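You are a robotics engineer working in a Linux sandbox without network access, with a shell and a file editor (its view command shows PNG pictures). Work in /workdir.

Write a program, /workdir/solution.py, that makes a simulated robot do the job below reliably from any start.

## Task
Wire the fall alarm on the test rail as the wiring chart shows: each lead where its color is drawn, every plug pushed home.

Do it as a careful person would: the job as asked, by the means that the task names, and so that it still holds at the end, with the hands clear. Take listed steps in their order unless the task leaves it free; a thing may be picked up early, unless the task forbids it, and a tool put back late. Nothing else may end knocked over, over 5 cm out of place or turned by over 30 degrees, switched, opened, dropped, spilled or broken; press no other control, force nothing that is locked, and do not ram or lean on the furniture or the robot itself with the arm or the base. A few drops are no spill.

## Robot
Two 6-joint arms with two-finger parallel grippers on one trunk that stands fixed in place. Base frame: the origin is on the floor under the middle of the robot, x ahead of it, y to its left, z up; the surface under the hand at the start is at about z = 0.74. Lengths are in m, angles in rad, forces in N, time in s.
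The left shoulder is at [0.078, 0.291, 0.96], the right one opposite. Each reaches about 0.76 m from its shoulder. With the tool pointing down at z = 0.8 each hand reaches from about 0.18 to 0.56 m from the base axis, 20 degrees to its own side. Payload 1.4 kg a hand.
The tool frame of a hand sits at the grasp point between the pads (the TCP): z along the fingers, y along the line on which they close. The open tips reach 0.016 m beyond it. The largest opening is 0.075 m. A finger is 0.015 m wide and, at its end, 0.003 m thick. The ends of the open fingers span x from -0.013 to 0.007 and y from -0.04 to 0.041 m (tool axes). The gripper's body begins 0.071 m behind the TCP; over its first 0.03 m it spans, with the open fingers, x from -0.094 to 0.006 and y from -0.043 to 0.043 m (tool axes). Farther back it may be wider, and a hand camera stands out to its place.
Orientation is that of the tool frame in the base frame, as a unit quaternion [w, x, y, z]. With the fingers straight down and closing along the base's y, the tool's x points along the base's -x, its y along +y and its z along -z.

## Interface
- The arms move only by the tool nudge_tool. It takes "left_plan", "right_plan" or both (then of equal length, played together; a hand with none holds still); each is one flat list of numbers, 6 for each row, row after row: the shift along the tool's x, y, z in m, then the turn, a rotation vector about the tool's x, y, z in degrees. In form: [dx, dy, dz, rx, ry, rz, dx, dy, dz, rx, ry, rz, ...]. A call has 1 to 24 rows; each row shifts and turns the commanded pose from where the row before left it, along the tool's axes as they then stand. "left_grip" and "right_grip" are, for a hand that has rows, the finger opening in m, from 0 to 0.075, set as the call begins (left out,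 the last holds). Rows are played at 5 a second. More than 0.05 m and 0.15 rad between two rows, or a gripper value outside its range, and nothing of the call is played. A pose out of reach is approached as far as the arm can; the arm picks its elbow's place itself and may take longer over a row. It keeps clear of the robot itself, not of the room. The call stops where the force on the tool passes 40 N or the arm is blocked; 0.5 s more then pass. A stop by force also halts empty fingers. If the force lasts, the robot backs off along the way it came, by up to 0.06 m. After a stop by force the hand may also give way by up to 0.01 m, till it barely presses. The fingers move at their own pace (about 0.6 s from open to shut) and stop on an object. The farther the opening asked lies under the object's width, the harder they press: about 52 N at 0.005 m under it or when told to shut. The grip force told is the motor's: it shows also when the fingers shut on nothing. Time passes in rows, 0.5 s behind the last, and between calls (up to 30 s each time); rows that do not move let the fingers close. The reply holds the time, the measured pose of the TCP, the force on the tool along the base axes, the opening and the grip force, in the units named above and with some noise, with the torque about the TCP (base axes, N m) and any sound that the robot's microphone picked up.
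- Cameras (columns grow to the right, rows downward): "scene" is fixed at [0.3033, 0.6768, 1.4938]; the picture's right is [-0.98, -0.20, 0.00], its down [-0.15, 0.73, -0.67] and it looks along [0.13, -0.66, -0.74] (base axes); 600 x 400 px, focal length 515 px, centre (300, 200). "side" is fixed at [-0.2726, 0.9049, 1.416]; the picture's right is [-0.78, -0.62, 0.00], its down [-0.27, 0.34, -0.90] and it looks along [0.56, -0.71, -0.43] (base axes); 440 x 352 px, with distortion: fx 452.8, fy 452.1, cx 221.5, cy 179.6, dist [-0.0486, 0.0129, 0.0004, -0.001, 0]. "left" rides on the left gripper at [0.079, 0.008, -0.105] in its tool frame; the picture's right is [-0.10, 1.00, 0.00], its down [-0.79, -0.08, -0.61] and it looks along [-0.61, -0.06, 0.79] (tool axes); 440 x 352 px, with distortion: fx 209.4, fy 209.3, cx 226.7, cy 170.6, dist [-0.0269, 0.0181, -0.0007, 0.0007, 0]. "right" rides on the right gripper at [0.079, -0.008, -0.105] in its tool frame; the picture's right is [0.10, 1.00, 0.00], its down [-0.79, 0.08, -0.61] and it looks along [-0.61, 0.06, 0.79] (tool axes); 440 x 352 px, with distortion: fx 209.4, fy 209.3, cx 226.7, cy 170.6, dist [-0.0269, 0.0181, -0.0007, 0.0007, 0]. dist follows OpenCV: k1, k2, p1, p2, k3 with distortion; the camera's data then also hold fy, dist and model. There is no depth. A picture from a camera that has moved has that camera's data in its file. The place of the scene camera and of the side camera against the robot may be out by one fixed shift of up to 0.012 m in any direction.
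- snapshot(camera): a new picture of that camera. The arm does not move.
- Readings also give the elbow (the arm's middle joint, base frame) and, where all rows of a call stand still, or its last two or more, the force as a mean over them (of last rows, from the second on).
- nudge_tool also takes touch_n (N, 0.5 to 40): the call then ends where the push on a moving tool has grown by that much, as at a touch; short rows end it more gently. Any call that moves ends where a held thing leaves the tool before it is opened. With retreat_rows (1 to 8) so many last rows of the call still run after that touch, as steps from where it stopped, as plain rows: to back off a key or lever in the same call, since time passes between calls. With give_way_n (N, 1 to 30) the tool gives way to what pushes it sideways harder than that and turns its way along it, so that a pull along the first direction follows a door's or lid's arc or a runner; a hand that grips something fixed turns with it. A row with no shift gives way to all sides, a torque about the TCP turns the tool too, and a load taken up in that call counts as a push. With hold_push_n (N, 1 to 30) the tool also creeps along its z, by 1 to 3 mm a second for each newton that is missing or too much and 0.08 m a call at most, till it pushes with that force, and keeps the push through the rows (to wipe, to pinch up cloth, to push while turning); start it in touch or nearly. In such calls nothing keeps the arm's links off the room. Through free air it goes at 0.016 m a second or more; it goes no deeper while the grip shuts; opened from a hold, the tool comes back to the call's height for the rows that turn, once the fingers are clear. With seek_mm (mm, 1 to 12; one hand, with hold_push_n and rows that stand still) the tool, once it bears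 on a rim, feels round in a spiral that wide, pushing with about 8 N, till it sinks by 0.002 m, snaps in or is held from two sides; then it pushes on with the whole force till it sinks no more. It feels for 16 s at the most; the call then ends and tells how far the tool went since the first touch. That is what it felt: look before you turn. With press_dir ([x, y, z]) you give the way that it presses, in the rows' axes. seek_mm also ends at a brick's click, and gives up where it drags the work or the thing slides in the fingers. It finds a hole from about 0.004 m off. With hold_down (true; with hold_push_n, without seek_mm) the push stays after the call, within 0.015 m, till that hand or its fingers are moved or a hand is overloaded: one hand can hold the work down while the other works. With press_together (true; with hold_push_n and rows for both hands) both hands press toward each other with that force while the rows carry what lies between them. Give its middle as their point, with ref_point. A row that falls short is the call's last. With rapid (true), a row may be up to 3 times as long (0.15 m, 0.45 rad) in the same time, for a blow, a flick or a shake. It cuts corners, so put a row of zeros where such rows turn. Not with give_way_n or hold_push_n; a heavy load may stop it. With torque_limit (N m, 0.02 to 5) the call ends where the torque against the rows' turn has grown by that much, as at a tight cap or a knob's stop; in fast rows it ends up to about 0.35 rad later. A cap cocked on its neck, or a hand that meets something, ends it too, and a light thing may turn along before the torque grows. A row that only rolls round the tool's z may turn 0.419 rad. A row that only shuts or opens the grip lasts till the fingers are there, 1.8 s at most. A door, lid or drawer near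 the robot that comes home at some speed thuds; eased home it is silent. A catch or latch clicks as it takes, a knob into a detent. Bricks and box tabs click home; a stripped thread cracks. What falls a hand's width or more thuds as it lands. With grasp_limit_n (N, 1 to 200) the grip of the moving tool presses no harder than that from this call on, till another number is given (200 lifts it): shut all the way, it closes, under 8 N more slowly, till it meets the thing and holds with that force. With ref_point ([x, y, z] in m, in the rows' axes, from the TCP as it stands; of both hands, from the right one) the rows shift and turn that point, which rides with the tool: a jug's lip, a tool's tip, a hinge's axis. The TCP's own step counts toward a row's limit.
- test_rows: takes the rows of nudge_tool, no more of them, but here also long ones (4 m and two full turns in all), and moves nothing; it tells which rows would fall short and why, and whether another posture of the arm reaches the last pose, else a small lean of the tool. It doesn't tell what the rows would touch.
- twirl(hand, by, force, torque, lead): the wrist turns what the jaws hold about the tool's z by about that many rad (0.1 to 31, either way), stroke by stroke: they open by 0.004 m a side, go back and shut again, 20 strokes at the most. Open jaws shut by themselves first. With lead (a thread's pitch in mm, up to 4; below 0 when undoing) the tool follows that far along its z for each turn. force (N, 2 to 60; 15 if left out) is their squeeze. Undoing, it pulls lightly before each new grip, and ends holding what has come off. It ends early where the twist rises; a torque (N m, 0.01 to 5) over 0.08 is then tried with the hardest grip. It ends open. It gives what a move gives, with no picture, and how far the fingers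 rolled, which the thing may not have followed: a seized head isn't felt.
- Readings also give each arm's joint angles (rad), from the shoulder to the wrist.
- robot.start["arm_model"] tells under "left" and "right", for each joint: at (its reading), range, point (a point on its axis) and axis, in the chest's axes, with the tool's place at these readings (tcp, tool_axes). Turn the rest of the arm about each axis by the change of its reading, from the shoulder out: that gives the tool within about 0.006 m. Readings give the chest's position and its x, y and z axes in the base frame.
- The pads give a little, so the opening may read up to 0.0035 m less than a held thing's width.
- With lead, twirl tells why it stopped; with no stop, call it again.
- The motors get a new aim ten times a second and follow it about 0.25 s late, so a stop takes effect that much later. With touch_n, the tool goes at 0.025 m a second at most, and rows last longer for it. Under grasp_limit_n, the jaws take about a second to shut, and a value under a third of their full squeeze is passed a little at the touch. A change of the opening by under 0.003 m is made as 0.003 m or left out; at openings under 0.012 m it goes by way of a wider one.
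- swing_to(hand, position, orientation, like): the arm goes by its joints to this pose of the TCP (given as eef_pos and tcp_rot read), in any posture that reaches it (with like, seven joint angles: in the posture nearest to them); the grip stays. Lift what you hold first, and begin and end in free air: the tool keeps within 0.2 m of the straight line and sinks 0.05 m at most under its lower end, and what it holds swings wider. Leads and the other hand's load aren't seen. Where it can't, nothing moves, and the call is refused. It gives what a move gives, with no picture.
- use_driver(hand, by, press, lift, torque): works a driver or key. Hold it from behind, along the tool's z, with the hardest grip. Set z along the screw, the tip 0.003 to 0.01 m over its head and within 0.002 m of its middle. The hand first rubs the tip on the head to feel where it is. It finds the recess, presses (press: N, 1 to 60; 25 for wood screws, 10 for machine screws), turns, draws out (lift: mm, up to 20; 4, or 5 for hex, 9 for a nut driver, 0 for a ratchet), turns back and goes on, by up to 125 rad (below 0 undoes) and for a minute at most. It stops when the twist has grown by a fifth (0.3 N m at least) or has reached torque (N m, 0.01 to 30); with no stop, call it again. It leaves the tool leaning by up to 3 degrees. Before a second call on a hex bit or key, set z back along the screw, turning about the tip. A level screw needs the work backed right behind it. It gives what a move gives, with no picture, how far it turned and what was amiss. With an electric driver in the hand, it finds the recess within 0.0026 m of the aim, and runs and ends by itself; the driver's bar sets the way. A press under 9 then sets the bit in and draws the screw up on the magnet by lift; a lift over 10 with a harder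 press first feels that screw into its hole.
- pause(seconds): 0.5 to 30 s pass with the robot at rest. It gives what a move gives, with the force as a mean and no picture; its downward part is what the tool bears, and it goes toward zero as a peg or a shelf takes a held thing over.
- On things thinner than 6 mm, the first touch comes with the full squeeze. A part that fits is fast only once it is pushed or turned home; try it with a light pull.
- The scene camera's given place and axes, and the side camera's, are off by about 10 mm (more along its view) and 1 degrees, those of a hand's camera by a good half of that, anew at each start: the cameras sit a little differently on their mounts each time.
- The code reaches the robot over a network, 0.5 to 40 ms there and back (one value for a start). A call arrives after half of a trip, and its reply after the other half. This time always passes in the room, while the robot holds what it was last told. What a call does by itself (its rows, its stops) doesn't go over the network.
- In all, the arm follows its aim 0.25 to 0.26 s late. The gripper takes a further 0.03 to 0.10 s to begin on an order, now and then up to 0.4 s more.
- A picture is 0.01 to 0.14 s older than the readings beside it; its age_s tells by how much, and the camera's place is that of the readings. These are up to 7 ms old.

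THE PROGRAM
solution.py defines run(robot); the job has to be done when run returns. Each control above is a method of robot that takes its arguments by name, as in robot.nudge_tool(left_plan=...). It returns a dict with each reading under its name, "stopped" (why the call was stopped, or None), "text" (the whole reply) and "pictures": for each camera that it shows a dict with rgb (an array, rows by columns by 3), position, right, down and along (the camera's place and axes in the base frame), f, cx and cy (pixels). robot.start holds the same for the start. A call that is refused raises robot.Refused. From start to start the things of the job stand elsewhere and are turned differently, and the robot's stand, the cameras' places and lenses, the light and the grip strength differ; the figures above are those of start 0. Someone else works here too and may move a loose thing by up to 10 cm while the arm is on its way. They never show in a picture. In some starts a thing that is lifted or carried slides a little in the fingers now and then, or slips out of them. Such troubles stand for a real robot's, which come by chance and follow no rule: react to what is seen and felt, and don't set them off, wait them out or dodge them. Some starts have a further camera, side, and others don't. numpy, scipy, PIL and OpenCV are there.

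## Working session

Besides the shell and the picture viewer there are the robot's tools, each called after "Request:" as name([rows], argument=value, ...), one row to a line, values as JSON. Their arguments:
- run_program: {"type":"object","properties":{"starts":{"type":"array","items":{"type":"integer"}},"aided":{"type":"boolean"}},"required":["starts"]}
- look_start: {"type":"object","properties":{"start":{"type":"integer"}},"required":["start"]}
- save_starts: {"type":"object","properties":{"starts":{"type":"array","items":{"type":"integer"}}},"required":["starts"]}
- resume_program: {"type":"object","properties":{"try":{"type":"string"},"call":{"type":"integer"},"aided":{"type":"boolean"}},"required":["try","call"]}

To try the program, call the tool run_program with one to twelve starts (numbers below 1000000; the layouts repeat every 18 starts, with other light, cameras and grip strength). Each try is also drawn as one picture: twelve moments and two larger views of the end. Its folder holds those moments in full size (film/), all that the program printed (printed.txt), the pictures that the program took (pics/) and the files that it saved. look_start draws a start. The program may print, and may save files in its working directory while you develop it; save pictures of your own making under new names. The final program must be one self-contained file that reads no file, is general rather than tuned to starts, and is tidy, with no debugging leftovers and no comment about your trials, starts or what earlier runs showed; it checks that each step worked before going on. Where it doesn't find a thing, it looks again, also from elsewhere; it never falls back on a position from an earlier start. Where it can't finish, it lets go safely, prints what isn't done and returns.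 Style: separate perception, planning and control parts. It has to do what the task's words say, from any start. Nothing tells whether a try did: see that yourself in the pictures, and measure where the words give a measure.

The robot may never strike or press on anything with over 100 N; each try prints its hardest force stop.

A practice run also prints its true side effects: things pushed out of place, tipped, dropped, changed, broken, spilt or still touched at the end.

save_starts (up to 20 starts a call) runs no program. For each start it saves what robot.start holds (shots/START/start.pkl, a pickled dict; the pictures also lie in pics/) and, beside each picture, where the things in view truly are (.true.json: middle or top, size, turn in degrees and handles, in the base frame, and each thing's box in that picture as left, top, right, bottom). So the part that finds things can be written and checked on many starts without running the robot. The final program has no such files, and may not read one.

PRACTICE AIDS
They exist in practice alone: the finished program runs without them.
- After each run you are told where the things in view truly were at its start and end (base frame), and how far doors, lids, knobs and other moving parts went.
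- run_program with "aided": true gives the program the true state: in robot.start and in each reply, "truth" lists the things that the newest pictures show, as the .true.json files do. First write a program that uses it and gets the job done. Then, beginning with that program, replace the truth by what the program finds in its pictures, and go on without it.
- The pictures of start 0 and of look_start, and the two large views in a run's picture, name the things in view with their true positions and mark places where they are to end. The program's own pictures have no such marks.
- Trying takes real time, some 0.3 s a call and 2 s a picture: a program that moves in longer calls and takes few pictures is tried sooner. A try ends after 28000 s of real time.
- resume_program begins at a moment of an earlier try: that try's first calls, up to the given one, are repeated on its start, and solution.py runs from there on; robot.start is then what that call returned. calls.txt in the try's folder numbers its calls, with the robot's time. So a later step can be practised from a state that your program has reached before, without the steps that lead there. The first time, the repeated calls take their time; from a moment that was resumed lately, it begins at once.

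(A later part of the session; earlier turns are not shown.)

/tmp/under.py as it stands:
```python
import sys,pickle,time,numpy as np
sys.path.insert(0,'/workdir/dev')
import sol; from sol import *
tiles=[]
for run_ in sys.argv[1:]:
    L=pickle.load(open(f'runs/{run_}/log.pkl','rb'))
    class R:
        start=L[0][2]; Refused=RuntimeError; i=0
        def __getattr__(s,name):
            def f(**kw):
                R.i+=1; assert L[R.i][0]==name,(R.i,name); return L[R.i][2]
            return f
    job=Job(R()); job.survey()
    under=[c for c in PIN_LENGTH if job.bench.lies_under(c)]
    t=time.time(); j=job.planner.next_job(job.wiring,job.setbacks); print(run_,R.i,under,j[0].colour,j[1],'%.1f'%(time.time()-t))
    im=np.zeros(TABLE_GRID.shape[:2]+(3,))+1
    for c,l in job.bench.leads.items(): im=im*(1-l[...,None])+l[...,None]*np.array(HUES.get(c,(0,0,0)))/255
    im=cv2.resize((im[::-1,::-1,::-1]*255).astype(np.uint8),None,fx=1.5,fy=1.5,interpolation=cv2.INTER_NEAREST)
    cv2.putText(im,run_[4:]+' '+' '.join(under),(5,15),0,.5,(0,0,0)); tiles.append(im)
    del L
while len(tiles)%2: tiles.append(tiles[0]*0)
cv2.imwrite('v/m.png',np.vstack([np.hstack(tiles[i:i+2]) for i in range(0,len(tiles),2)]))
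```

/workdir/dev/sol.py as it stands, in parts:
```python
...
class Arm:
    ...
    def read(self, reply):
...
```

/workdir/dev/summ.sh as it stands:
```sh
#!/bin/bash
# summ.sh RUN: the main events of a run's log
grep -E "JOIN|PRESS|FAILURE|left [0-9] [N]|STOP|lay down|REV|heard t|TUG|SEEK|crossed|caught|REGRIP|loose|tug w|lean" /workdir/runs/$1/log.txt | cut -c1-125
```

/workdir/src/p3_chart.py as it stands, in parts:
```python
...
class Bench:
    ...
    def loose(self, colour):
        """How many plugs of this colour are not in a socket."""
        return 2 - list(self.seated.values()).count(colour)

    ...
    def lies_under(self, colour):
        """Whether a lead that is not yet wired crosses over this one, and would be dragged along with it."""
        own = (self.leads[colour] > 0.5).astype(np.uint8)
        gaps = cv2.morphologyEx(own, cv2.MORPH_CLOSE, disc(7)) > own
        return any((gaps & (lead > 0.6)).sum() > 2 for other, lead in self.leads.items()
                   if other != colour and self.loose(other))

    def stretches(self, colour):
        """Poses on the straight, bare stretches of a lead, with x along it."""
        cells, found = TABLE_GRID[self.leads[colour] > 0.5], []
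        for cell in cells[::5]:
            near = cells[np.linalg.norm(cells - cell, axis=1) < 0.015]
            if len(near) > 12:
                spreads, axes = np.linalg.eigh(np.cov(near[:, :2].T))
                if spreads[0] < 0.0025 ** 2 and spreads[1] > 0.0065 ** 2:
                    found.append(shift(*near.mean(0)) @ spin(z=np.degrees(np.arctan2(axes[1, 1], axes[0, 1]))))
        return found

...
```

View /workdir/v/m.png

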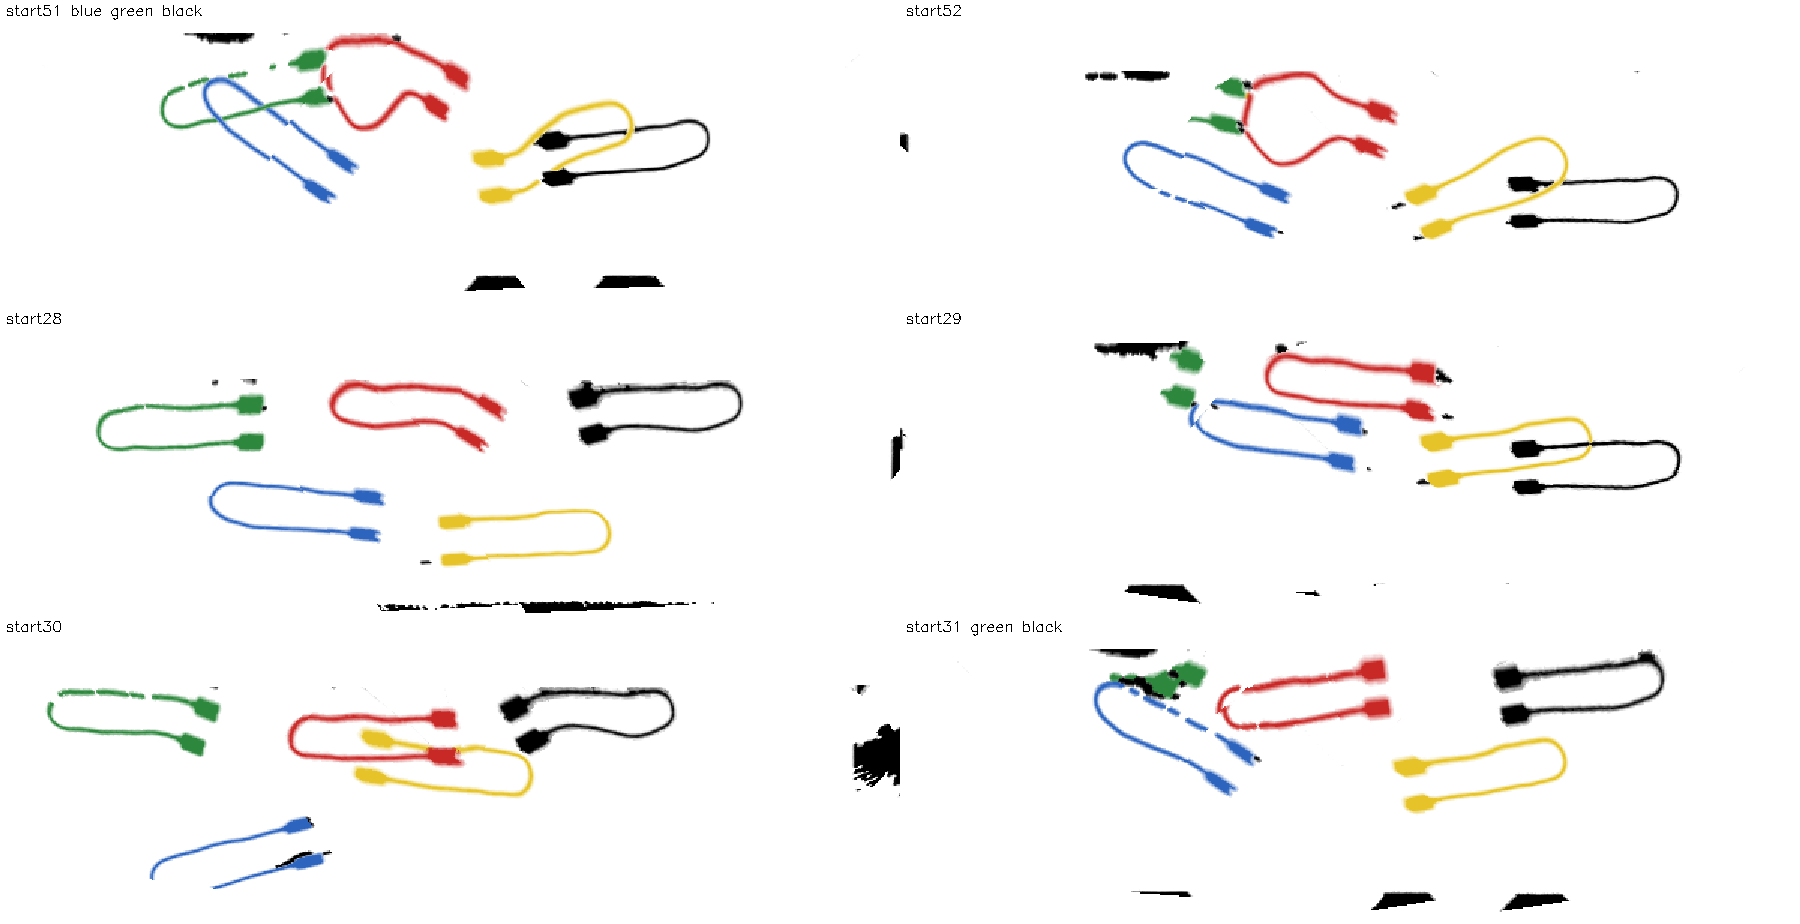

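```bash
cd /workdir; grep -n "TABLE_CELL\|TABLE_GRID =" src/p2_perception.py | head; python3 - <<'EOF'
p='src/p3_chart.py'
s=open(p).read()
old=s[s.index("        own = (self.leads[colour] > 0.5).astype(np.uint8)\n"):s.index("    def stretches(self, colour):")]
new='''        own = self.leads[colour] > 0.5
        others = sum(lead > 0.6 for other, lead in self.leads.items() if other != colour and self.loose(other))
        cells = np.argwhere((others > 0) & ~own)
        angles = np.radians(np.arange(0, 180, 10))
        steps = np.c_[np.cos(angles), np.sin(angles)][:, None] * np.array([-7, -6, -4, 4, 6, 7])[:, None]
        rows, columns = np.clip(np.round(cells[:, None, None] + steps).astype(int), 0, np.array(own.shape) - 1).T
        return own[rows, columns].all(0).any(0).sum() > 1

'''
s=s.replace(old,new)
open(p,'w').write(s)
EOF
dev/build.sh dev; python3 /tmp/under.py 022_start51 022_start52 021_start28 019_start29 019_start30 019_start31 019_start32 021_start33 021_start34 019_start35
```

```text
403:TABLE_CELL = 0.002
404:TABLE_GRID = np.stack(np.meshgrid(np.arange(0.17, 0.58, TABLE_CELL), np.arange(-0.6, 0.6, TABLE_CELL), [LYING_Z],
412:    depth = cv2.distanceTransform(solid.astype(np.uint8), cv2.DIST_L2, 5) * TABLE_CELL
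022_start51 30 ['blue', 'green', 'black'] red 6 0.5
022_start52 24 ['black'] green 1 0.3
021_start28 26 [] green 1 0.4
019_start29 24 ['yellow'] blue 2 0.4
019_start30 24 [] green 1 0.5
019_start31 24 ['green', 'black'] red 8 0.6
019_start32 24 [] black 9 0.3
021_start33 30 ['blue', 'green', 'black'] red 6 0.5
021_start34 24 ['black'] green 1 0.4
019_start35 24 ['blue', 'yellow'] black 9 0.4
```

View /workdir/v/m.png

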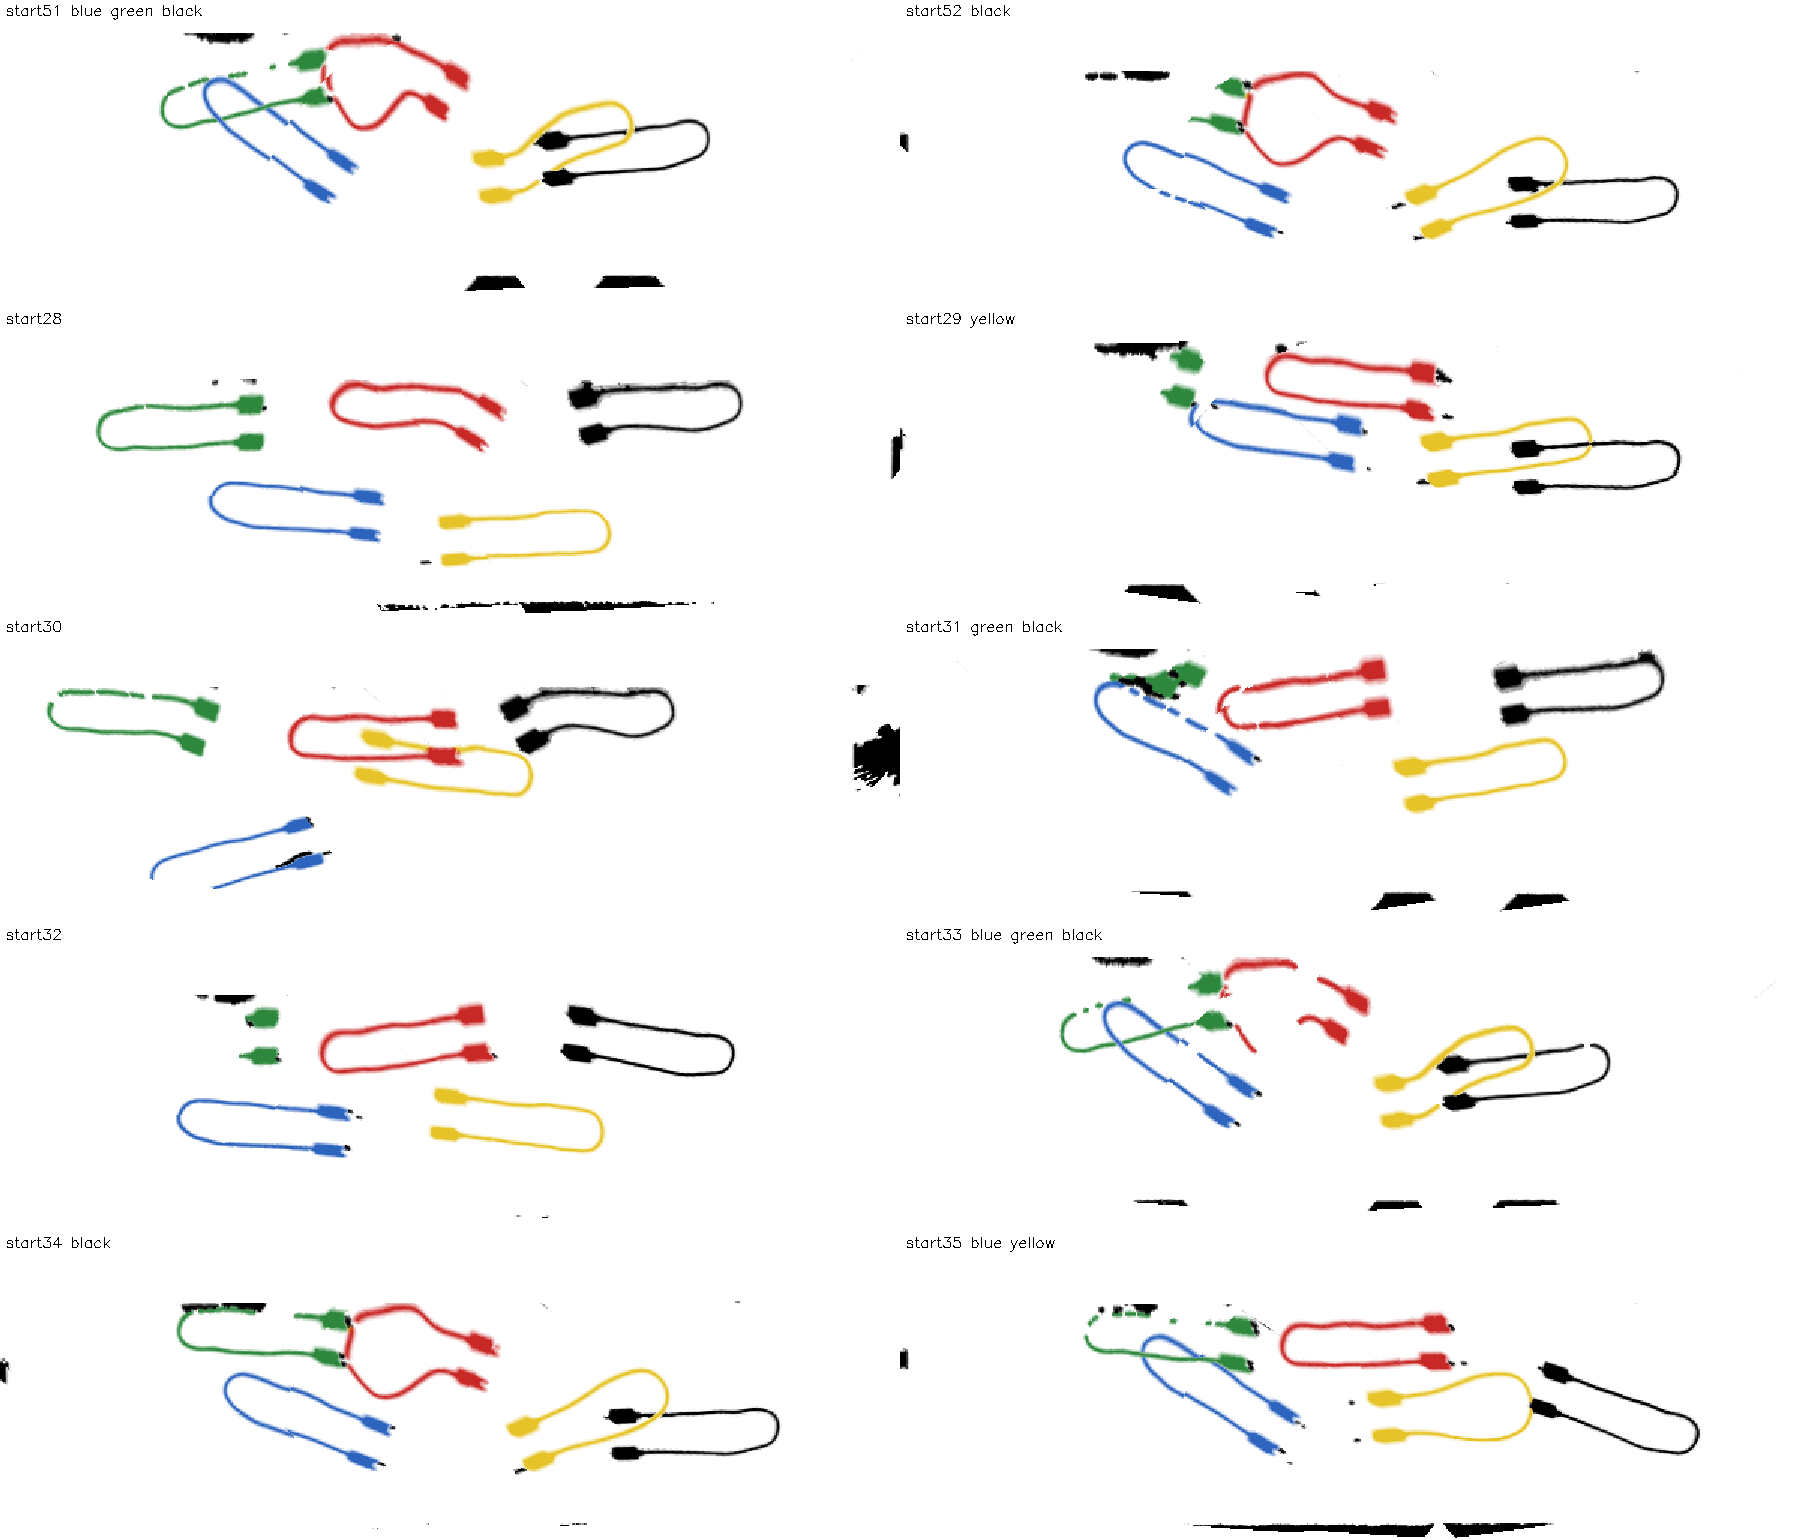

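Request:
run_program(starts=[69,70,63])

```text
start 69: the program ran to its end; ended at 2054 s after 1114 calls; force stops 7, the hardest at 50 N; side effects: none; picture: runs/023_start69/film.png
truly, at the start (base frame, m): blue lead middle [0.414, 0.251, 0.744]; blue plug middle [0.356, 0.131, 0.747], turned 144.0 degrees; blue plug middle [0.316, 0.161, 0.747], turned 144.0 degrees; green lead middle [0.454, 0.298, 0.743]; green plug middle [0.501, 0.172, 0.747], turned -173.0 degrees; green plug middle [0.451, 0.166, 0.748], turned -173.0 degrees; yellow lead middle [0.388, -0.167, 0.748]; yellow plug middle [0.315, -0.053, 0.747], turned 10.0 degrees; yellow plug middle [0.364, -0.044, 0.747], turned 10.0 degrees; red lead middle [0.479, 0.101, 0.743]; red plug middle [0.47, -0.023, 0.747], turned 147.0 degrees; red plug middle [0.428, 0.004, 0.747], turned 147.0 degrees; black lead middle [0.384, -0.263, 0.743]; black plug middle [0.341, -0.147, 0.747], turned 8.0 degrees; black plug middle [0.39, -0.14, 0.747], turned 8.0 degrees
truly, at the end (base frame, m): blue lead middle [0.455, 0.295, 0.762]; blue plug middle [0.53, 0.39, 0.78], turned -90.0 degrees; blue plug middle [0.53, 0.181, 0.78], turned -90.0 degrees; green lead middle [0.484, 0.258, 0.764]; green plug middle [0.53, 0.135, 0.78], turned -90.0 degrees; green plug middle [0.53, 0.295, 0.78], turned -90.0 degrees; yellow lead middle [0.489, -0.02, 0.762]; yellow plug middle [0.53, 0.089, 0.78], turned -90.0 degrees; yellow plug middle [0.53, -0.039, 0.78], turned -90.0 degrees; red lead middle [0.475, -0.169, 0.776]; red plug middle [0.53, -0.085, 0.78], turned -90.0 degrees; red plug middle [0.53, -0.255, 0.78], turned 90.0 degrees; black lead middle [0.448, -0.248, 0.784];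 black plug middle [0.519, -0.131, 0.781], turned -90.0 degrees; black plug middle [0.519, -0.38, 0.779], turned -89.0 degrees
failures [('s have missed the plug', 'yellow'), ('ot lie as it seemed to', 'red'), ('s have missed the plug', 'red'), ('no longer where it was', 'red'), (' taken in another grip', 'red'), ('e right arm is blocked', 'red'), ('y right in the fingers', 'yellow'), ('s have missed the plug', 'red'), (' drawn out by its lead', 'red'), ('no longer where it was', 'red'), ('no longer where it was', 'red'), ('no longer where it was', 'red'), (' drawn out by its lead', 'red'), ('no longer where it was', 'red'), (' right arm was stopped', 'red'), (' drawn out by its lead', 'red'), ('no longer where it was', 'red'), ('no longer where it was', 'red'), ('no longer where it was', 'red'), ('no longer where it was', 'red'), ('aken by the other hand', 'red'), ('no longer where it was', 'red'), ('ot lie as it seemed to', 'red'), (' right arm was stopped', 'red'), (' drawn out by its lead', 'red'), ('ot lie as it seemed to', 'red'), (' right arm was stopped', 'red'), ('no longer where it was', 'red'), (' drawn out by its lead', 'red'), ('s have missed the plug', 'red'), ('s have missed the plug', 'red'), ('no longer where it was', 'red'), (' right arm was stopped', 'red'), ('s have missed the plug', 'red')] {7: 1} t=2054

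start 70: the program ran to its end; ended at 1080 s after 585 calls; force stops 0; side effects: none; picture: runs/023_start70/film.png
truly, at the start (base frame, m): blue lead middle [0.343, 0.217, 0.743]; blue plug middle [0.316, 0.087, 0.747], turned 158.0 degrees; blue plug middle [0.27, 0.106, 0.747], turned 158.0 degrees; green lead middle [0.45, 0.276, 0.743]; green plug middle [0.458, 0.142, 0.747], turned 169.0 degrees; green plug middle [0.409, 0.151, 0.747], turned 169.0 degrees; yellow lead middle [0.344, -0.213, 0.745]; yellow plug middle [0.269, -0.105, 0.747], turned 24.0 degrees; yellow plug middle [0.314, -0.084, 0.747], turned 24.0 degrees; red lead middle [0.425, 0.073, 0.743]; red plug middle [0.425, -0.052, 0.747], turned 160.0 degrees; red plug middle [0.378, -0.035, 0.747], turned 160.0 degrees; black lead middle [0.313, -0.351, 0.743]; black plug middle [0.283, -0.232, 0.747], turned 2.0 degrees; black plug middle [0.333, -0.23, 0.747], turned 2.0 degrees
truly, at the end (base frame, m): blue lead middle [0.408, 0.248, 0.761]; blue plug middle [0.48, 0.34, 0.78], turned -90.0 degrees; blue plug middle [0.48, 0.131, 0.78], turned -90.0 degrees; green lead middle [0.434, 0.198, 0.762]; green plug middle [0.48, 0.245, 0.78], turned -90.0 degrees; green plug middle [0.48, 0.085, 0.78], turned -90.0 degrees; yellow lead middle [0.433, -0.075, 0.759]; yellow plug middle [0.48, 0.039, 0.78], turned -90.0 degrees; yellow plug middle [0.48, -0.089, 0.78], turned -90.0 degrees; red lead middle [0.365, -0.217, 0.756]; red plug middle [0.48, -0.135, 0.78], turned -90.0 degrees; red plug middle [0.48, -0.305, 0.78], turned -90.0 degrees; black lead middle [0.396, -0.31, 0.769]; black plug middle [0.47, -0.181, 0.78], turned -88.0 degrees; black plug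 middle [0.47, -0.43, 0.78], turned -90.0 degrees
failures [('aken by the other hand', 'red'), ('no longer where it was', 'red'), ('he fingers are held up', 'red'), (' drawn out by its lead', 'red'), (' taken in another grip', 'black'), ('no longer where it was', 'yellow'), ('no longer where it was', 'yellow'), ('s have missed the plug', 'yellow'), ('no longer where it was', 'blue'), ('he fingers are held up', 'black'), (' drawn out by its lead', 'black')] {} t=1080

start 63: the program ran to its end; ended at 1423 s after 806 calls; force stops 0; side effects: none; picture: runs/023_start63/film.png
truly, at the start (base frame, m): blue lead middle [0.273, 0.148, 0.743]; blue plug middle [0.35, 0.039, 0.747], turned -155.0 degrees; blue plug middle [0.305, 0.018, 0.747], turned -155.0 degrees; green lead middle [0.449, 0.275, 0.743]; green plug middle [0.499, 0.151, 0.747], turned -169.0 degrees; green plug middle [0.45, 0.141, 0.747], turned -169.0 degrees; yellow lead middle [0.329, -0.211, 0.743]; yellow plug middle [0.302, -0.081, 0.747], turned 1.0 degrees; yellow plug middle [0.352, -0.08, 0.747], turned 1.0 degrees; red lead middle [0.399, 0.071, 0.743]; red plug middle [0.483, -0.033, 0.747], turned -152.0 degrees; red plug middle [0.439, -0.056, 0.747], turned -152.0 degrees; black lead middle [0.449, -0.384, 0.743]; black plug middle [0.438, -0.261, 0.747], turned -6.0 degrees; black plug middle [0.487, -0.266, 0.747], turned -6.0 degrees
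truly, at the end (base frame, m): blue lead middle [0.471, 0.246, 0.766]; blue plug middle [0.53, 0.34, 0.78], turned -90.0 degrees; blue plug middle [0.53, 0.131, 0.78], turned -90.0 degrees; green lead middle [0.406, 0.166, 0.759]; green plug middle [0.53, 0.245, 0.78], turned -90.0 degrees; green plug middle [0.53, 0.085, 0.78], turned -90.0 degrees; yellow lead middle [0.418, -0.019, 0.76]; yellow plug middle [0.53, -0.089, 0.78], turned -90.0 degrees; yellow plug middle [0.53, 0.039, 0.78], turned -90.0 degrees; red lead middle [0.407, -0.218, 0.759]; red plug middle [0.53, -0.135, 0.78], turned -90.0 degrees; red plug middle [0.53, -0.305, 0.78], turned -90.0 degrees; black lead middle [0.478, -0.345, 0.78]; black plug middle [0.519, -0.429, 0.78], turned -92.0 degrees; black plug middle [0.52, -0.181, 0.78], turned -90.0 degrees
failures [('no longer where it was', 'black'), ('he fingers are held up', 'black'), (' drawn out by its lead', 'black'), ('he fingers are held up', 'red'), (' drawn out by its lead', 'red'), ('ot lie as it seemed to', 'black'), ('ot lie as it seemed to', 'black'), (' drawn out by its lead', 'black'), ('es not find its socket', 'black'), ('no longer where it was', 'black'), ('y right in the fingers', 'black'), ('no longer where it was', 'yellow')] {} t=1423
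```

```bash
cd /workdir; dev/summ.sh 023_start69
```

```text
30 JOIN red 6 [-59.4 -37.6 -32. ] -122 t=54
33 JOIN yellow 4 [-218.5  -88.4  -32. ] 100 t=69
65 JOIN red 6 [-56.4 -33.9 -31.9] -121 t=132
68 JOIN yellow 5 [-113.3   16.8  -31.9] 53 t=143
81 FAILURE the fingers have missed the plug
81 JOIN yellow 5 [-92.2  40.4 -31.9] 47 t=168
83 JOIN red 6 [-58.5 -38.  -31.9] -122 t=174
98   REGRIP
98   lay down at [-200.   -14.5  -31.9] -120
105    loose [-2.  -2.   0.5] 6
112   REGRIP
112   lay down at [ -70.  -109.5  -31.9] 0
119    loose [ 3.  -2.  -0.5] 4
123   REGRIP
123   lay down at [ -70.  -109.5  -31.9] 0
130    loose [ 3.  -2.  -0.5] 26
154 JOIN yellow 5 [-91.4  38.4 -31.9] 52 t=304
157 JOIN red 8 [-87.5  -2.8 -31.9] -118 t=315
164 FAILURE the plug does not lie as it seemed to
164 JOIN red 8 [-80.8  -1.7 -31.9] 110 t=338
180   REGRIP
180   lay down at [-170.   -28.2  -31.9] 105
187    loose [-9.   0.  -0.5] -7
193   REGRIP
193   lay down at [ -50.  -204.6  -31.9] 0
200    loose [ 0.  -2.  -0.5] -25
205 FAILURE the fingers have missed the plug
205 JOIN red 8 [ -30.3 -214.6  -31.9] 24 t=412
207 FAILURE the plug is no longer where it was
207 JOIN red 8 [-100.9 -181.2  -31.8] -151 t=417
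220    REVERSED
220   lay down at [ -90.  -178.6  -31.8] 105
228 FAILURE the plug has to be taken in another grip
228 JOIN red 8 [ -89.8 -178.6  -31.8] 105 t=454
241   REGRIP
241   lay down at [ -70.  -182.3  -31.8] 90
248    loose [ 1.  -1.   0.5] 39
254    STOP right stopped in row 14 (right hand): the force on the tool passed its limit [ 1.4  5.6 -6.2]
254   lay down at [ -70.  -181.3  -31.8] 90
261 FAILURE the right arm is blocked
261 JOIN black 9 [-145.5 -166.3  -31.8] 93 t=521
263 JOIN yellow 5 [-160.8   28.6  -31.8] 143 t=528
295   REGRIP
295   lay down at [-70.  -66.6 -31.8] 0
302    loose [15.   2.   0.5] -2
307   REGRIP
307   lay down at [-70.  -66.6 -31.8] 0
314    loose [18.   2.   0.5] -4
319   REGRIP
319   lay down at [-70.  -66.6 -31.8] 0
326    loose [15.   2.   0.5] -7
331   lay down at [-70.  -66.6 -31.8] 0
338 FAILURE the plug does not stay right in the fingers
338 JOIN yellow 5 [-78.4 -55.7 -31.8] 11 t=664
370 JOIN black 9 [-145.8 -165.5  -31.8] 94 t=721
398 JOIN black 7 [-194.9 -173.7  -31.8] 102 t=773
425 JOIN red 8 [ -87.1 -196.3  -31.8] 154 t=825
427 TUG red None
440   REGRIP
440   lay down at [ -90.  -253.   -31.8] 75
444    STOP right stopped in row 6 (right hand): the arm was blocked; the commanded pose [-2.2  3.5 -3. ]
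448    loose [-17.    2.    0.5] -60
453 FAILURE the fingers have missed the plug
453 JOIN red 8 [ -75.5 -199.7  -31.8] -33 t=880
455 TUG red (('right', 20, 0.0, 180, 0.0), array([ 453.5, -133. ]), array([392.2, -81.5]))
459    tug width 0.0022
466 FAILURE the plug had to be drawn out by its lead
466 JOIN blue 0 [-171.4  114.7  -31.8] -125 t=906
481   REGRIP
481   lay down at [-170.    91.2  -31.8] -105
488    loose [-6.  -1.   0.5] 60
511 JOIN green 3 [-34.6 159.  -31.8] -82 t=987
554 JOIN green 1 [-82.4 167.6 -31.8] -91 t=1068
584 JOIN blue 2 [-210.   146.   -31.8] -126 t=1123
597   REGRIP
597   lay down at [-200.   177.   -31.8] -105
604    loose [1.  1.  0.5] 61
644 JOIN red 8 [ -83.  -208.8  -31.8] 63 t=1223
647 FAILURE the plug is no longer where it was
684 JOIN red 8 [ -81.5 -209.5  -31.8] 54 t=1287
687 FAILURE the plug is no longer where it was
691 JOIN red 8 [ -82.5 -212.7  -31.8] 58 t=1299
693 FAILURE the plug is no longer where it was
695 JOIN red 8 [ -80.4 -213.3  -31.8] -42 t=1305
697 TUG red (('right', 20, 0.0, 180, 0.0), array([ 448.3, -133.1]), array([387. , -81.6]))
701    tug width 0.0042
708 FAILURE the plug had to be drawn out by its lead
708 JOIN red 8 [ -34.5 -207.4  -31.8] 44 t=1329
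710 FAILURE the plug is no longer where it was
710 JOIN red 8 [-114.9 -199.6  -31.8] -162 t=1332
712 TUG red (('right', 20, 0.0, 180, 0.0), array([ 458.1, -128.5]), array([444.2, -49.7]))
716    tug width 0.0037
720    STOP right stopped in row 5 (right hand): the held thing left the tool; the comma [ 0.2 -0.8 -0.2]
720 FAILURE the right arm was stopped
722 JOIN red 8 [-103.8 -167.7  -31.8] -158 t=1353
725 TUG red (('right', 20, 0.0, 180, 0.0), array([ 466.7, -179.2]), array([ 426.7, -248.5]))
731    tug width 0.0012
738 FAILURE the plug had to be drawn out by its lead
738 JOIN red 8 [-19.6 -96.1 -31.8] 87 t=1389
740 FAILURE the plug is no longer where it was
750 JOIN red 8 [ -60.1 -123.2  -31.8] -161 t=1408
752 FAILURE the plug is no longer where it was
756 JOIN red 8 [ -68.3 -145.9  -31.8] 157 t=1418
758 FAILURE the plug is no longer where it was
762 JOIN red 8 [ -69.2 -145.6  -31.8] 157 t=1426
764 FAILURE the plug is no longer where it was
785 JOIN red 8 [-104.1 -167.2  -31.8] -159 t=1461
802   lay down at [-170.  -117.8  -31.8] 60
806    STOP left stopped in row 9 (left hand): the arm was blocked; the commanded pose  [ 2.  -1.3 -1.4]
809 FAILURE the plug has to be taken by the other hand
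809 JOIN red 8 [-107.9 -149.4  -31.8] -161 t=1515
811 JOIN red 8 [ -35.9 -188.9  -31.8] -116 t=1519
814 FAILURE the plug is no longer where it was
814 JOIN red 8 [-109.9 -143.4  -31.8] -117 t=1529
817 TUG red None
820 FAILURE the plug does not lie as it seemed to
822 JOIN red 8 [ -92.7 -148.9  -31.8] 45 t=1551
824 TUG red (('right', 20, 0.0, 180, 0.0), array([ 462.1, -162.8]), array([ 422.1, -232.1]))
828    tug width 0.0023
830    STOP right stopped in row 7 (right hand): the force on the tool passed its limit  [-1.7 -0.3  4.6]
833 FAILURE the right arm was stopped
833 JOIN red 8 [ -98.7 -142.   -31.8] 57 t=1569
835 TUG red (('right', 20, 0.0, 180, 0.0), array([ 451.5, -164.4]), array([ 411.5, -233.7]))
839    tug width 0.0035
846 FAILURE the plug had to be drawn out by its lead
846 JOIN red 8 [-121.5 -149.2  -31.8] 94 t=1592
850 FAILURE the plug does not lie as it seemed to
850 JOIN red 8 [-119.6 -151.6  -31.8] 92 t=1600
852 TUG red (('right', 20, 0.0, 180, 0.0), array([ 454.2, -166.4]), array([ 414.2, -235.7]))
856    tug width 0.0032
858    STOP right stopped in row 9 (right hand): the held thing left the tool; the comma [ 1.9  1.2 -0.4]
861 FAILURE the right arm was stopped
876 JOIN red 8 [ -48.2 -203.1  -31.8] -137 t=1643
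879 FAILURE the plug is no longer where it was
887 JOIN red 8 [-118.8 -165.9  -31.8] 96 t=1663
889 TUG red (('right', 20, 0.0, 180, 0.0), array([ 461.5, -166.2]), array([ 421.5, -235.4]))
893    tug width 0.0032
900 FAILURE the plug had to be drawn out by its lead
900 JOIN red 8 [-118.2 -148.4  -31.8] 92 t=1684
914 FAILURE the fingers have missed the plug
914 JOIN red 8 [-117.4 -148.8  -31.8] 92 t=1710
916 TUG red None
992   REGRIP
992   lay down at [ -50.  -281.5  -31.8] 0
999    loose [3.  0.  0.5] -12
1004 FAILURE the fingers have missed the plug
1006 JOIN red 8 [ -51.5 -174.5  -31.8] 104 t=1872
1008 FAILURE the plug is no longer where it was
1008 JOIN red 8 [ -11.2 -297.9  -31.8] 3 t=1876
1019    STOP right stopped in row 8 (right hand): the force on the tool passed its limit  [ 21.6   2.9 -30.9]
1019   lay down at [-140.  -253.2  -31.8] 0
1020    STOP right stopped in row 4 (right hand): the force on the tool passed its limit  [0.  0.4 1.7]
1022    STOP right stopped in row 5 (right hand): the force on the tool passed its limit  [ 0.7 -0.3  4.6]
1025 FAILURE the right arm was stopped
1025 JOIN red 8 [  -7.6 -279.6  -31.8] -0 t=1899
1037   REGRIP
1037   lay down at [-140.  -255.9  -31.8] 0
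1038    STOP right stopped in row 4 (right hand): the force on the tool passed its limit  [-0.5 -0.8  1.1]
1042    STOP right stopped in row 2 (right hand): the force on the tool passed its limit  [-20.   -2.1  24.3]
1044    loose [3.  2.  0.5] -18
1049 FAILURE the fingers have missed the plug
1049 JOIN red 8 [ -57.  -297.2  -31.8] -10 t=1936
1087 PRESS 7 0.0024999999999999996
```

View /workdir/runs/023_start69/film.png

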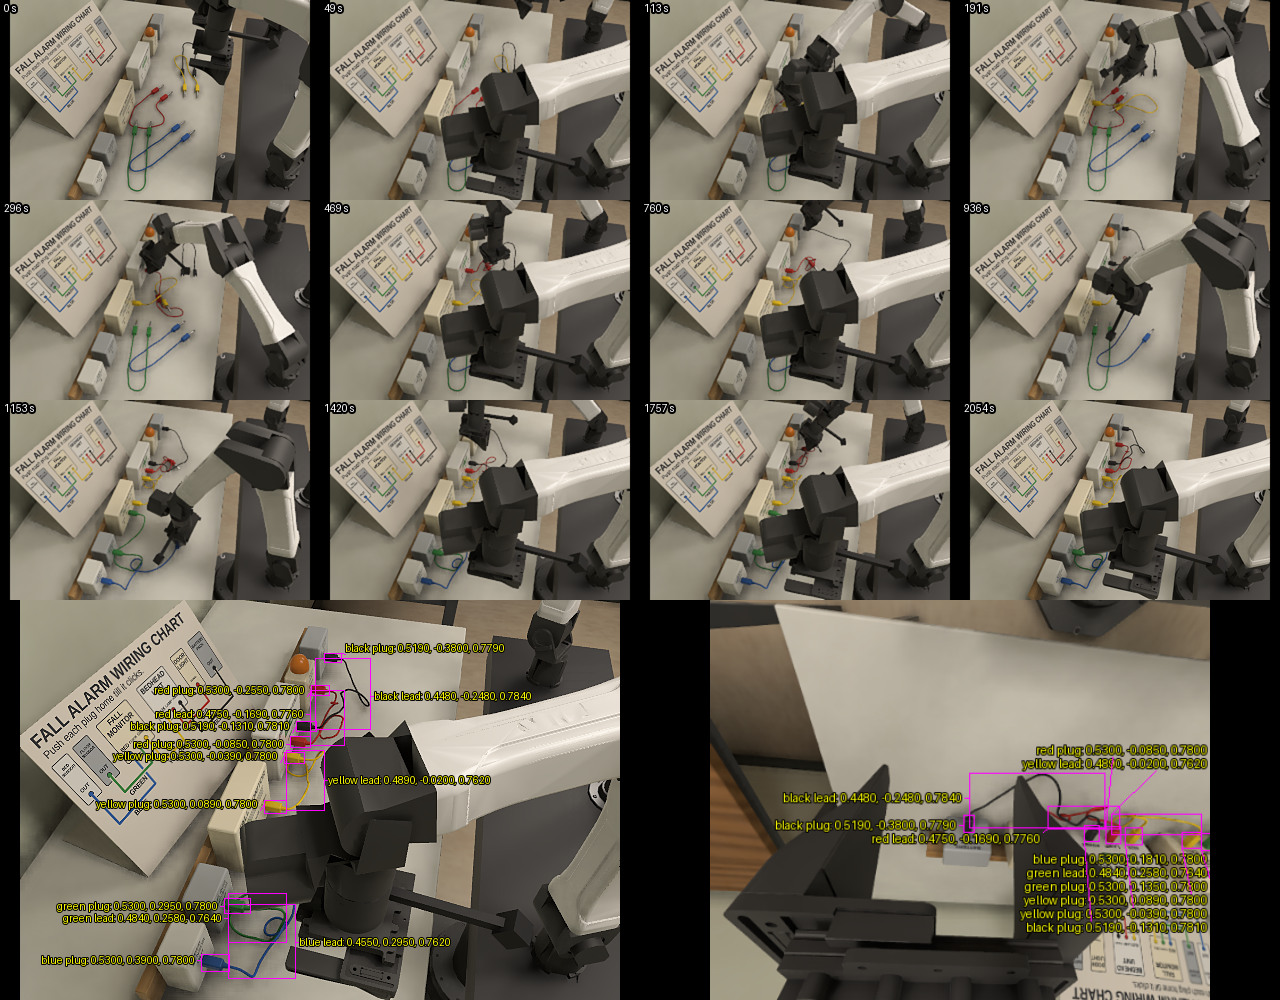

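```bash
cd /workdir; cat /tmp/full.py; sed -n '/^83 JOIN/,/^154 JOIN/p' runs/023_start69/log.txt | grep -v "   look\|  push\|   at " | cut -c1-150
```

```text
import sys,pickle,cv2,numpy as np
ims=[]
for spec in sys.argv[2:]:
    run,calls=spec.split(':'); L=pickle.load(open(f'/workdir/runs/{run}/log.pkl','rb'))
    for c in map(int,calls.split(',')):
        while not L[c][2].get('pictures'): c-=1
        im=np.ascontiguousarray(list(L[c][2]['pictures'].values())[0]['rgb'][::-1,::-1]).astype(np.uint8)
        cv2.putText(im,f'{run[-2:]} {c}',(4,345),0,0.5,(255,0,255),1); ims.append(im)
n=int(sys.argv[1]); ims+=[np.zeros_like(ims[0])]*(-len(ims)%n)
cv2.imwrite('/workdir/v/m.png',np.vstack([np.hstack(ims[i:i+n]) for i in range(0,len(ims),n)])[...,::-1])
83 JOIN red 6 [-58.5 -38.  -31.9] -122 t=174
86    under ['blue', 'green', 'black']
86   over 6 [-58.8 -38.  -31.9] -123 misfit 0.03 ('left', 0, 17, 0, 0.0)
89    free [ 0.1  0.3 -0.7  4.6  1.1  1. ] misfit 0.04 flat 0.04
89    seen [ 0.1  0.2 -0.7  0.   0.   0.6] misfit 0.04
89    lying [-0.4 -0.2  0.2 -0.3  0.2 -0.5] misfit 0.08
91    lying [-0.5  0.1  0.  -0.5  0.1 -0.1] misfit 0.10
91    correct [-0.4  2.9  2.2 -0.5  0.1 -0.7]
94    lying [ 1.8  0.3  0.6  5.9 -0.5  0.6] misfit 0.23
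94    hand off [ 0.1 -0.7  0.9]
96    closed 0.0142 [ 0.5 -0.  12.9]
98    held [ 0.   0.2 -0.3  0.  -0.1 -0.2] misfit 0.17 width 0.0142
98   REGRIP
98   lay down at [-200.   -14.5  -31.9] -120
100    held [ 0.2 -0.  -0.2  0.  -0.1  0. ] misfit 0.19 width 0.0142
105    loose [-2.  -2.   0.5] 6
107    closed 0.0142 [-2.3 -0.  15.9]
109    held [-6.3 -0.1 -1.4 -0.3  0.3  0. ] misfit 0.39 width 0.0142
112    held [-1.4  0.3  0.4  0.1 -0.5 -0.1] misfit 0.46 width 0.0140
112   REGRIP
112   lay down at [ -70.  -109.5  -31.9] 0
114    held [-0.7 -0.1  0.2  0.3 -1.2  0. ] misfit 0.31 width 0.0140
119    loose [ 3.  -2.  -0.5] 4
121    closed 0.0142 [-2.8 -0.  15.3]
123    held [-0.1  0.   1.2 -0.6 -9.   0.1] misfit 0.26 width 0.0142
123   REGRIP
123   lay down at [ -70.  -109.5  -31.9] 0
125    held [-0.1 -0.   0.1  0.6  0.1 -0.1] misfit 0.24 width 0.0142
130    loose [ 3.  -2.  -0.5] 26
132    closed 0.0142 [-4.8 -0.  15.9]
134    held [-0.5 -0.1  1.8  0.  -0.3 -0.1] misfit 0.15 width 0.0142
136    held [-0.3  0.1  0.   0.1 -0.   0. ] misfit 0.41 width 0.0142
138    held [ 0.1  0.1  0.1  0.1 -0.9  0. ] misfit 0.39 width 0.0142
141    held [-0.2  0.   0.2  0.2  0.   0. ] misfit 0.36 width 0.0142
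149    heard snap
151   left 6 snapped
154    seated? gap -1.0 fill 0.90 range 0.44
154    socket 6 -0.001
154    under ['blue', 'green', 'red', 'black']
154 JOIN yellow 5 [-91.4  38.4 -31.9] 52 t=304
```

```bash
cd /workdir; sed -n '/^154 JOIN/,/^370 JOIN/p' runs/023_start69/log.txt | grep -v "   look\|  push\|   at " | cut -c1-150
```

```text
154 JOIN yellow 5 [-91.4  38.4 -31.9] 52 t=304
157    under ['blue', 'green', 'yellow', 'red', 'black']
157   PUT OFF
157    under ['blue', 'green', 'yellow', 'red', 'black']
157 JOIN red 8 [-87.5  -2.8 -31.9] -118 t=315
160    under ['blue', 'green', 'yellow', 'red', 'black']
160   over 8 [-80.8  -1.7 -31.9] 110 misfit 0.18 ('right', 40, -17, 0, 0.0)
164    free [-1.8  2.6  1.  12.2 -4.  11.3] misfit 0.20 flat 0.16
164    seen [-1.2  2.8  1.3  0.   0.   7.6] misfit 0.16
164 FAILURE the plug does not lie as it seemed to
164    under ['blue', 'green', 'yellow', 'red', 'black']
164 JOIN red 8 [-80.8  -1.7 -31.9] 110 t=338
167    under ['blue', 'green', 'yellow', 'red', 'black']
167   over 8 [-82.   -1.  -31.9] 112 misfit 0.19 ('right', 20, -6, 0, 0.0)
170    free [-2.6  0.6  0.8 26.2 -7.  11.2] misfit 0.20 flat 0.18
170    seen [-2.   0.8  1.   0.   0.   2.6] misfit 0.18
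170    lying [-4.8 -0.4  1.9  5.8  0.5  6.9] misfit 0.62
172    lying [-3.4 -0.1  1.5  3.9 -0.9  8.7] misfit 0.68
172    correct [ 4.6  4.5 12.7 -0.9 -0.   0.6]
175    lying [ -4.4  -1.    0.7  -2.8  -1.2 -10. ] misfit 0.75
175    hand off [ 0.5 -1.7  4.9]
177    closed 0.0139 [ 0.9  0.  16.3]
177    way out 0.045 40
180    held [-3.9  0.1 -1.3  0.4 -0.3 -0.2] misfit 0.32 width 0.0138
180   REGRIP
180   lay down at [-170.   -28.2  -31.9] 105
182    held [-0.7  0.2  0.3 -0.1 -0.4  0.1] misfit 0.37 width 0.0137
187    loose [-9.   0.  -0.5] -7
189    closed 0.0142 [-3.1 -0.  15.5]
191    held [-0.8 -0.1  0.5  0.3 -0.4  0. ] misfit 0.60 width 0.0142
193    held [ 0.   0.1 -0.  -0.3 -0.  -0. ] misfit 9.00 width 0.0142
193   REGRIP
193   lay down at [ -50.  -204.6  -31.9] 0
195    held [ 5.9  0.1  4.  -0.  -0.1  0. ] misfit 0.43 width 0.0142
200    loose [ 0.  -2.  -0.5] -25
202    closed 0.0048 [ 1.4  0.  15.6]
205 FAILURE the fingers have missed the plug
205    under ['blue', 'green', 'yellow', 'red', 'black']
205 JOIN red 8 [ -30.3 -214.6  -31.9] 24 t=412
207 FAILURE the plug is no longer where it was
207    under ['blue', 'green', 'yellow', 'red']
207 JOIN red 8 [-100.9 -181.2  -31.8] -151 t=417
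209    under ['blue', 'green']
209   over 8 [ -92.1 -179.8  -31.8] 15 misfit 0.18 ('right', 40, 0, 0, 0.0)
211    free [-3.6  0.7  0.7 -8.5 -0.2  9. ] misfit 0.21 flat 0.19
211    seen [-2.4  0.5 -0.1  0.   0.  13.7] misfit 0.19
211    lying [-0.8  0.2  0.2 -4.2 -1.5 -0.9] misfit 0.25
213    lying [-4.   1.4  1.3 -0.4 -6.  -1.3] misfit 0.25
213    correct [ 7.7 -1.  -0.1  0.4 -2.4  0.6]
216    lying [-0.7  2.4 -0.9  1.9  1.3  4.6] misfit 0.20
216    hand off [ 0.2 -1.4  1.1]
217    closed 0.0142 [-1.   0.  17.3]
217    way out 0.07 40
220    held [ 0.6  0.  -0.9  0.3  2.1  0. ] misfit 0.04 width 0.0140
220    tail cover 0.45 of 61
220    REVERSED
220   lay down at [ -90.  -178.6  -31.8] 105
223    held [-0.3  0.1 -0.2  0.  -0.8 -0. ] misfit 0.14 width 0.0140
228 FAILURE the plug has to be taken in another grip
228    under ['blue', 'green', 'red']
228 JOIN red 8 [ -89.8 -178.6  -31.8] 105 t=454
230    under ['blue', 'green']
230   over 8 [ -76.7 -178.7  -31.8] 135 misfit 0.16 ('right', 0, 0, 0, 0.0)
233    free [ 0.2  1.5  5.4 61.2  1.5 -3.2] misfit 0.18 flat 0.17
233    seen [ 1.   1.6  3.9  0.   0.  -1. ] misfit 0.17
233    lying [-0.7  0.   1.  -4.7  0.2  0.2] misfit 0.51
235    lying [-0.6  0.6  0.5 -1.1  0.1  2.1] misfit 0.50
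235    correct [-0.7  3.6 11.3 -0.9 -0.5 -1.8]
238    lying [-1.2  2.   0.6 -3.  -0.5  3.6] misfit 0.53
238    hand off [ 1.7 -1.7  0.1]
239    closed 0.0142 [1.7 0.  7.3]
241    held [ 4.6  0.1 -5.2 -0.2  0.5 -0.1] misfit 0.22 width 0.0142
241   REGRIP
241   lay down at [ -70.  -182.3  -31.8] 90
243    held [ 0.5  0.  -0.8  0.1  0.2 -0.1] misfit 0.45 width 0.0142
248    loose [ 1.  -1.   0.5] 39
250    closed 0.0142 [-1.1  0.  19. ]
250    way out 0.07 40
253    held [-0.6 -0.1  0.8 -0.   0.1  0. ] misfit 0.47 width 0.0140
254    STOP right stopped in row 14 (right hand): the force on the tool passed its limit [ 1.4  5.6 -6.2]
254   lay down at [ -70.  -181.3  -31.8] 90
256    held [-0.1  0.2  0.3  0.4 -1.3 -0.1] misfit 0.37 width 0.0140
261 FAILURE the right arm is blocked
261    under ['blue', 'green', 'red']
261 JOIN black 9 [-145.5 -166.3  -31.8] 93 t=521
263    under ['blue', 'green']
263   PUT OFF
263    under ['blue', 'green']
263 JOIN yellow 5 [-160.8   28.6  -31.8] 143 t=528
265    under ['blue', 'green']
265   over 5 [-160.6   29.1  -31.8] 143 misfit 0.02 ('right', 40, 0, 0, 0.0)
268    free [-1.4  0.3 -0.2 -1.9 -6.2 -0.1] misfit 0.08 flat 0.05
268    seen [-1.   0.4  0.4  0.   0.  -0.2] misfit 0.05
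268    lying [ 0.2  0.3  0.1 -0.2  0.3  0.1] misfit 0.15
270    lying [ 0.5  0.5 -0.1  0.8 -0.8  0.2] misfit 0.14
270    correct [ 5.5  2.8  6.  -0.  -1.   0.1]
273    lying [-0.3 -0.3 -0.5 -0.6 -0.1  0. ] misfit 0.16
273    hand off [-0.5 -0.5  0.9]
274    closed 0.0140 [-2.   0.  17.5]
276    held [ 0.5 -0.1 -0.3  0.  -1.   0. ] misfit 0.43 width 0.0140
276    tail cover 0.99 of 125
279    held [-0.   0.1 -0.  -0.1  0.1  0. ] misfit 0.11 width 0.0140
281    held [ 0.1  0.  -0.   0.   0.1  0.1] misfit 0.13 width 0.0140
284    held [ -1.7   0.1  -2.2   0.6 -12.   -0.1] misfit 0.40 width 0.0140
292    way out 0.07 40
295    held [ 0.2 -0.2  0.2 -0.5 -0.1  0.1] misfit 0.50 width 0.0140
295   REGRIP
295   lay down at [-70.  -66.6 -31.8] 0
297    held [ 2.5  0.1  1.2 -0.2 11.3 -0. ] misfit 0.11 width 0.0140
302    loose [15.   2.   0.5] -2
304    closed 0.0142 [ 0.8 -0.  16. ]
304    way out 0.07 40
307    held [ -0.3   0.1   1.2   0.2 -11.6  -0.1] misfit 0.17 width 0.0142
307   REGRIP
307   lay down at [-70.  -66.6 -31.8] 0
309    held [ 0.2 -0.1 -0.1 -0.2 -0.1  0. ] misfit 0.11 width 0.0142
314    loose [18.   2.   0.5] -4
316    closed 0.0142 [ 1.5 -0.  15.7]
316    way out 0.07 40
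319    held [  1.3   0.3   1.8   0.1 -11.8  -0.2] misfit 0.22 width 0.0142
319   REGRIP
319   lay down at [-70.  -66.6 -31.8] 0
321    held [-0.6 -0.2  0.3 -0.3  0.5  0.1] misfit 0.08 width 0.0142
326    loose [15.   2.   0.5] -7
328    closed 0.0140 [ 2.1 -0.  16.1]
328    way out 0.07 40
331    held [  1.4   0.2   1.8  -0.1 -13.5  -0.2] misfit 0.19 width 0.0140
331   lay down at [-70.  -66.6 -31.8] 0
333    held [-0.5 -0.   0.3  0.1  0.2  0.2] misfit 0.11 width 0.0140
338 FAILURE the plug does not stay right in the fingers
338    under ['blue', 'green']
338 JOIN yellow 5 [-78.4 -55.7 -31.8] 11 t=664
340    under ['blue', 'green']
340   over 5 [-77.6 -56.2 -31.8] 10 misfit 0.12 ('right', 40, 0, 0, 0.0)
342    free [  0.3   0.4   0.2   0.1 -20.9   2.6] misfit 0.12 flat 0.15
342    seen [-4.1  0.4  3.4  0.   0.   0.4] misfit 0.15
342    lying [-0.5  1.  -0.4 -2.3 -4.1  4.1] misfit 0.23
344    lying [-1.8  0.1 -0.3  1.5 -3.8  2.2] misfit 0.30
346    lying [-0.6 -0.4 -0.5 -3.  -3.3  0.1] misfit 0.30
346    hand off [1.8 0.5 1.7]
348    closed 0.0142 [-1.1 -0.  15. ]
348    way out 0.07 40
351    held [ 0.   0.  -0.4 -0.2 -0.2  0. ] misfit 0.13 width 0.0142
351    tail cover 0.99 of 124
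353    held [ 0.2 -0.  -0.   0.1 -0.1 -0. ] misfit 0.09 width 0.0142
355    held [ 0.4  0.1 -0.1 -0.3 -0.1 -0.1] misfit 0.09 width 0.0142
358    held [ 0.3 -0.1  0.   0.1  1.2  0.2] misfit 0.44 width 0.0142
365    heard snap
367   left 5 snapped
370    seated? gap 0.0 fill 0.90 range 0.35
370    socket 5 0.0
370    under ['blue', 'green']
370 JOIN black 9 [-145.8 -165.5  -31.8] 94 t=721
```

```bash
cd /workdir; python3 /tmp/full.py 4 023_start69:98,100,105,109,119,123,157,160,187,193,200,205,284,297,302,307
```

```text
(no output)
```

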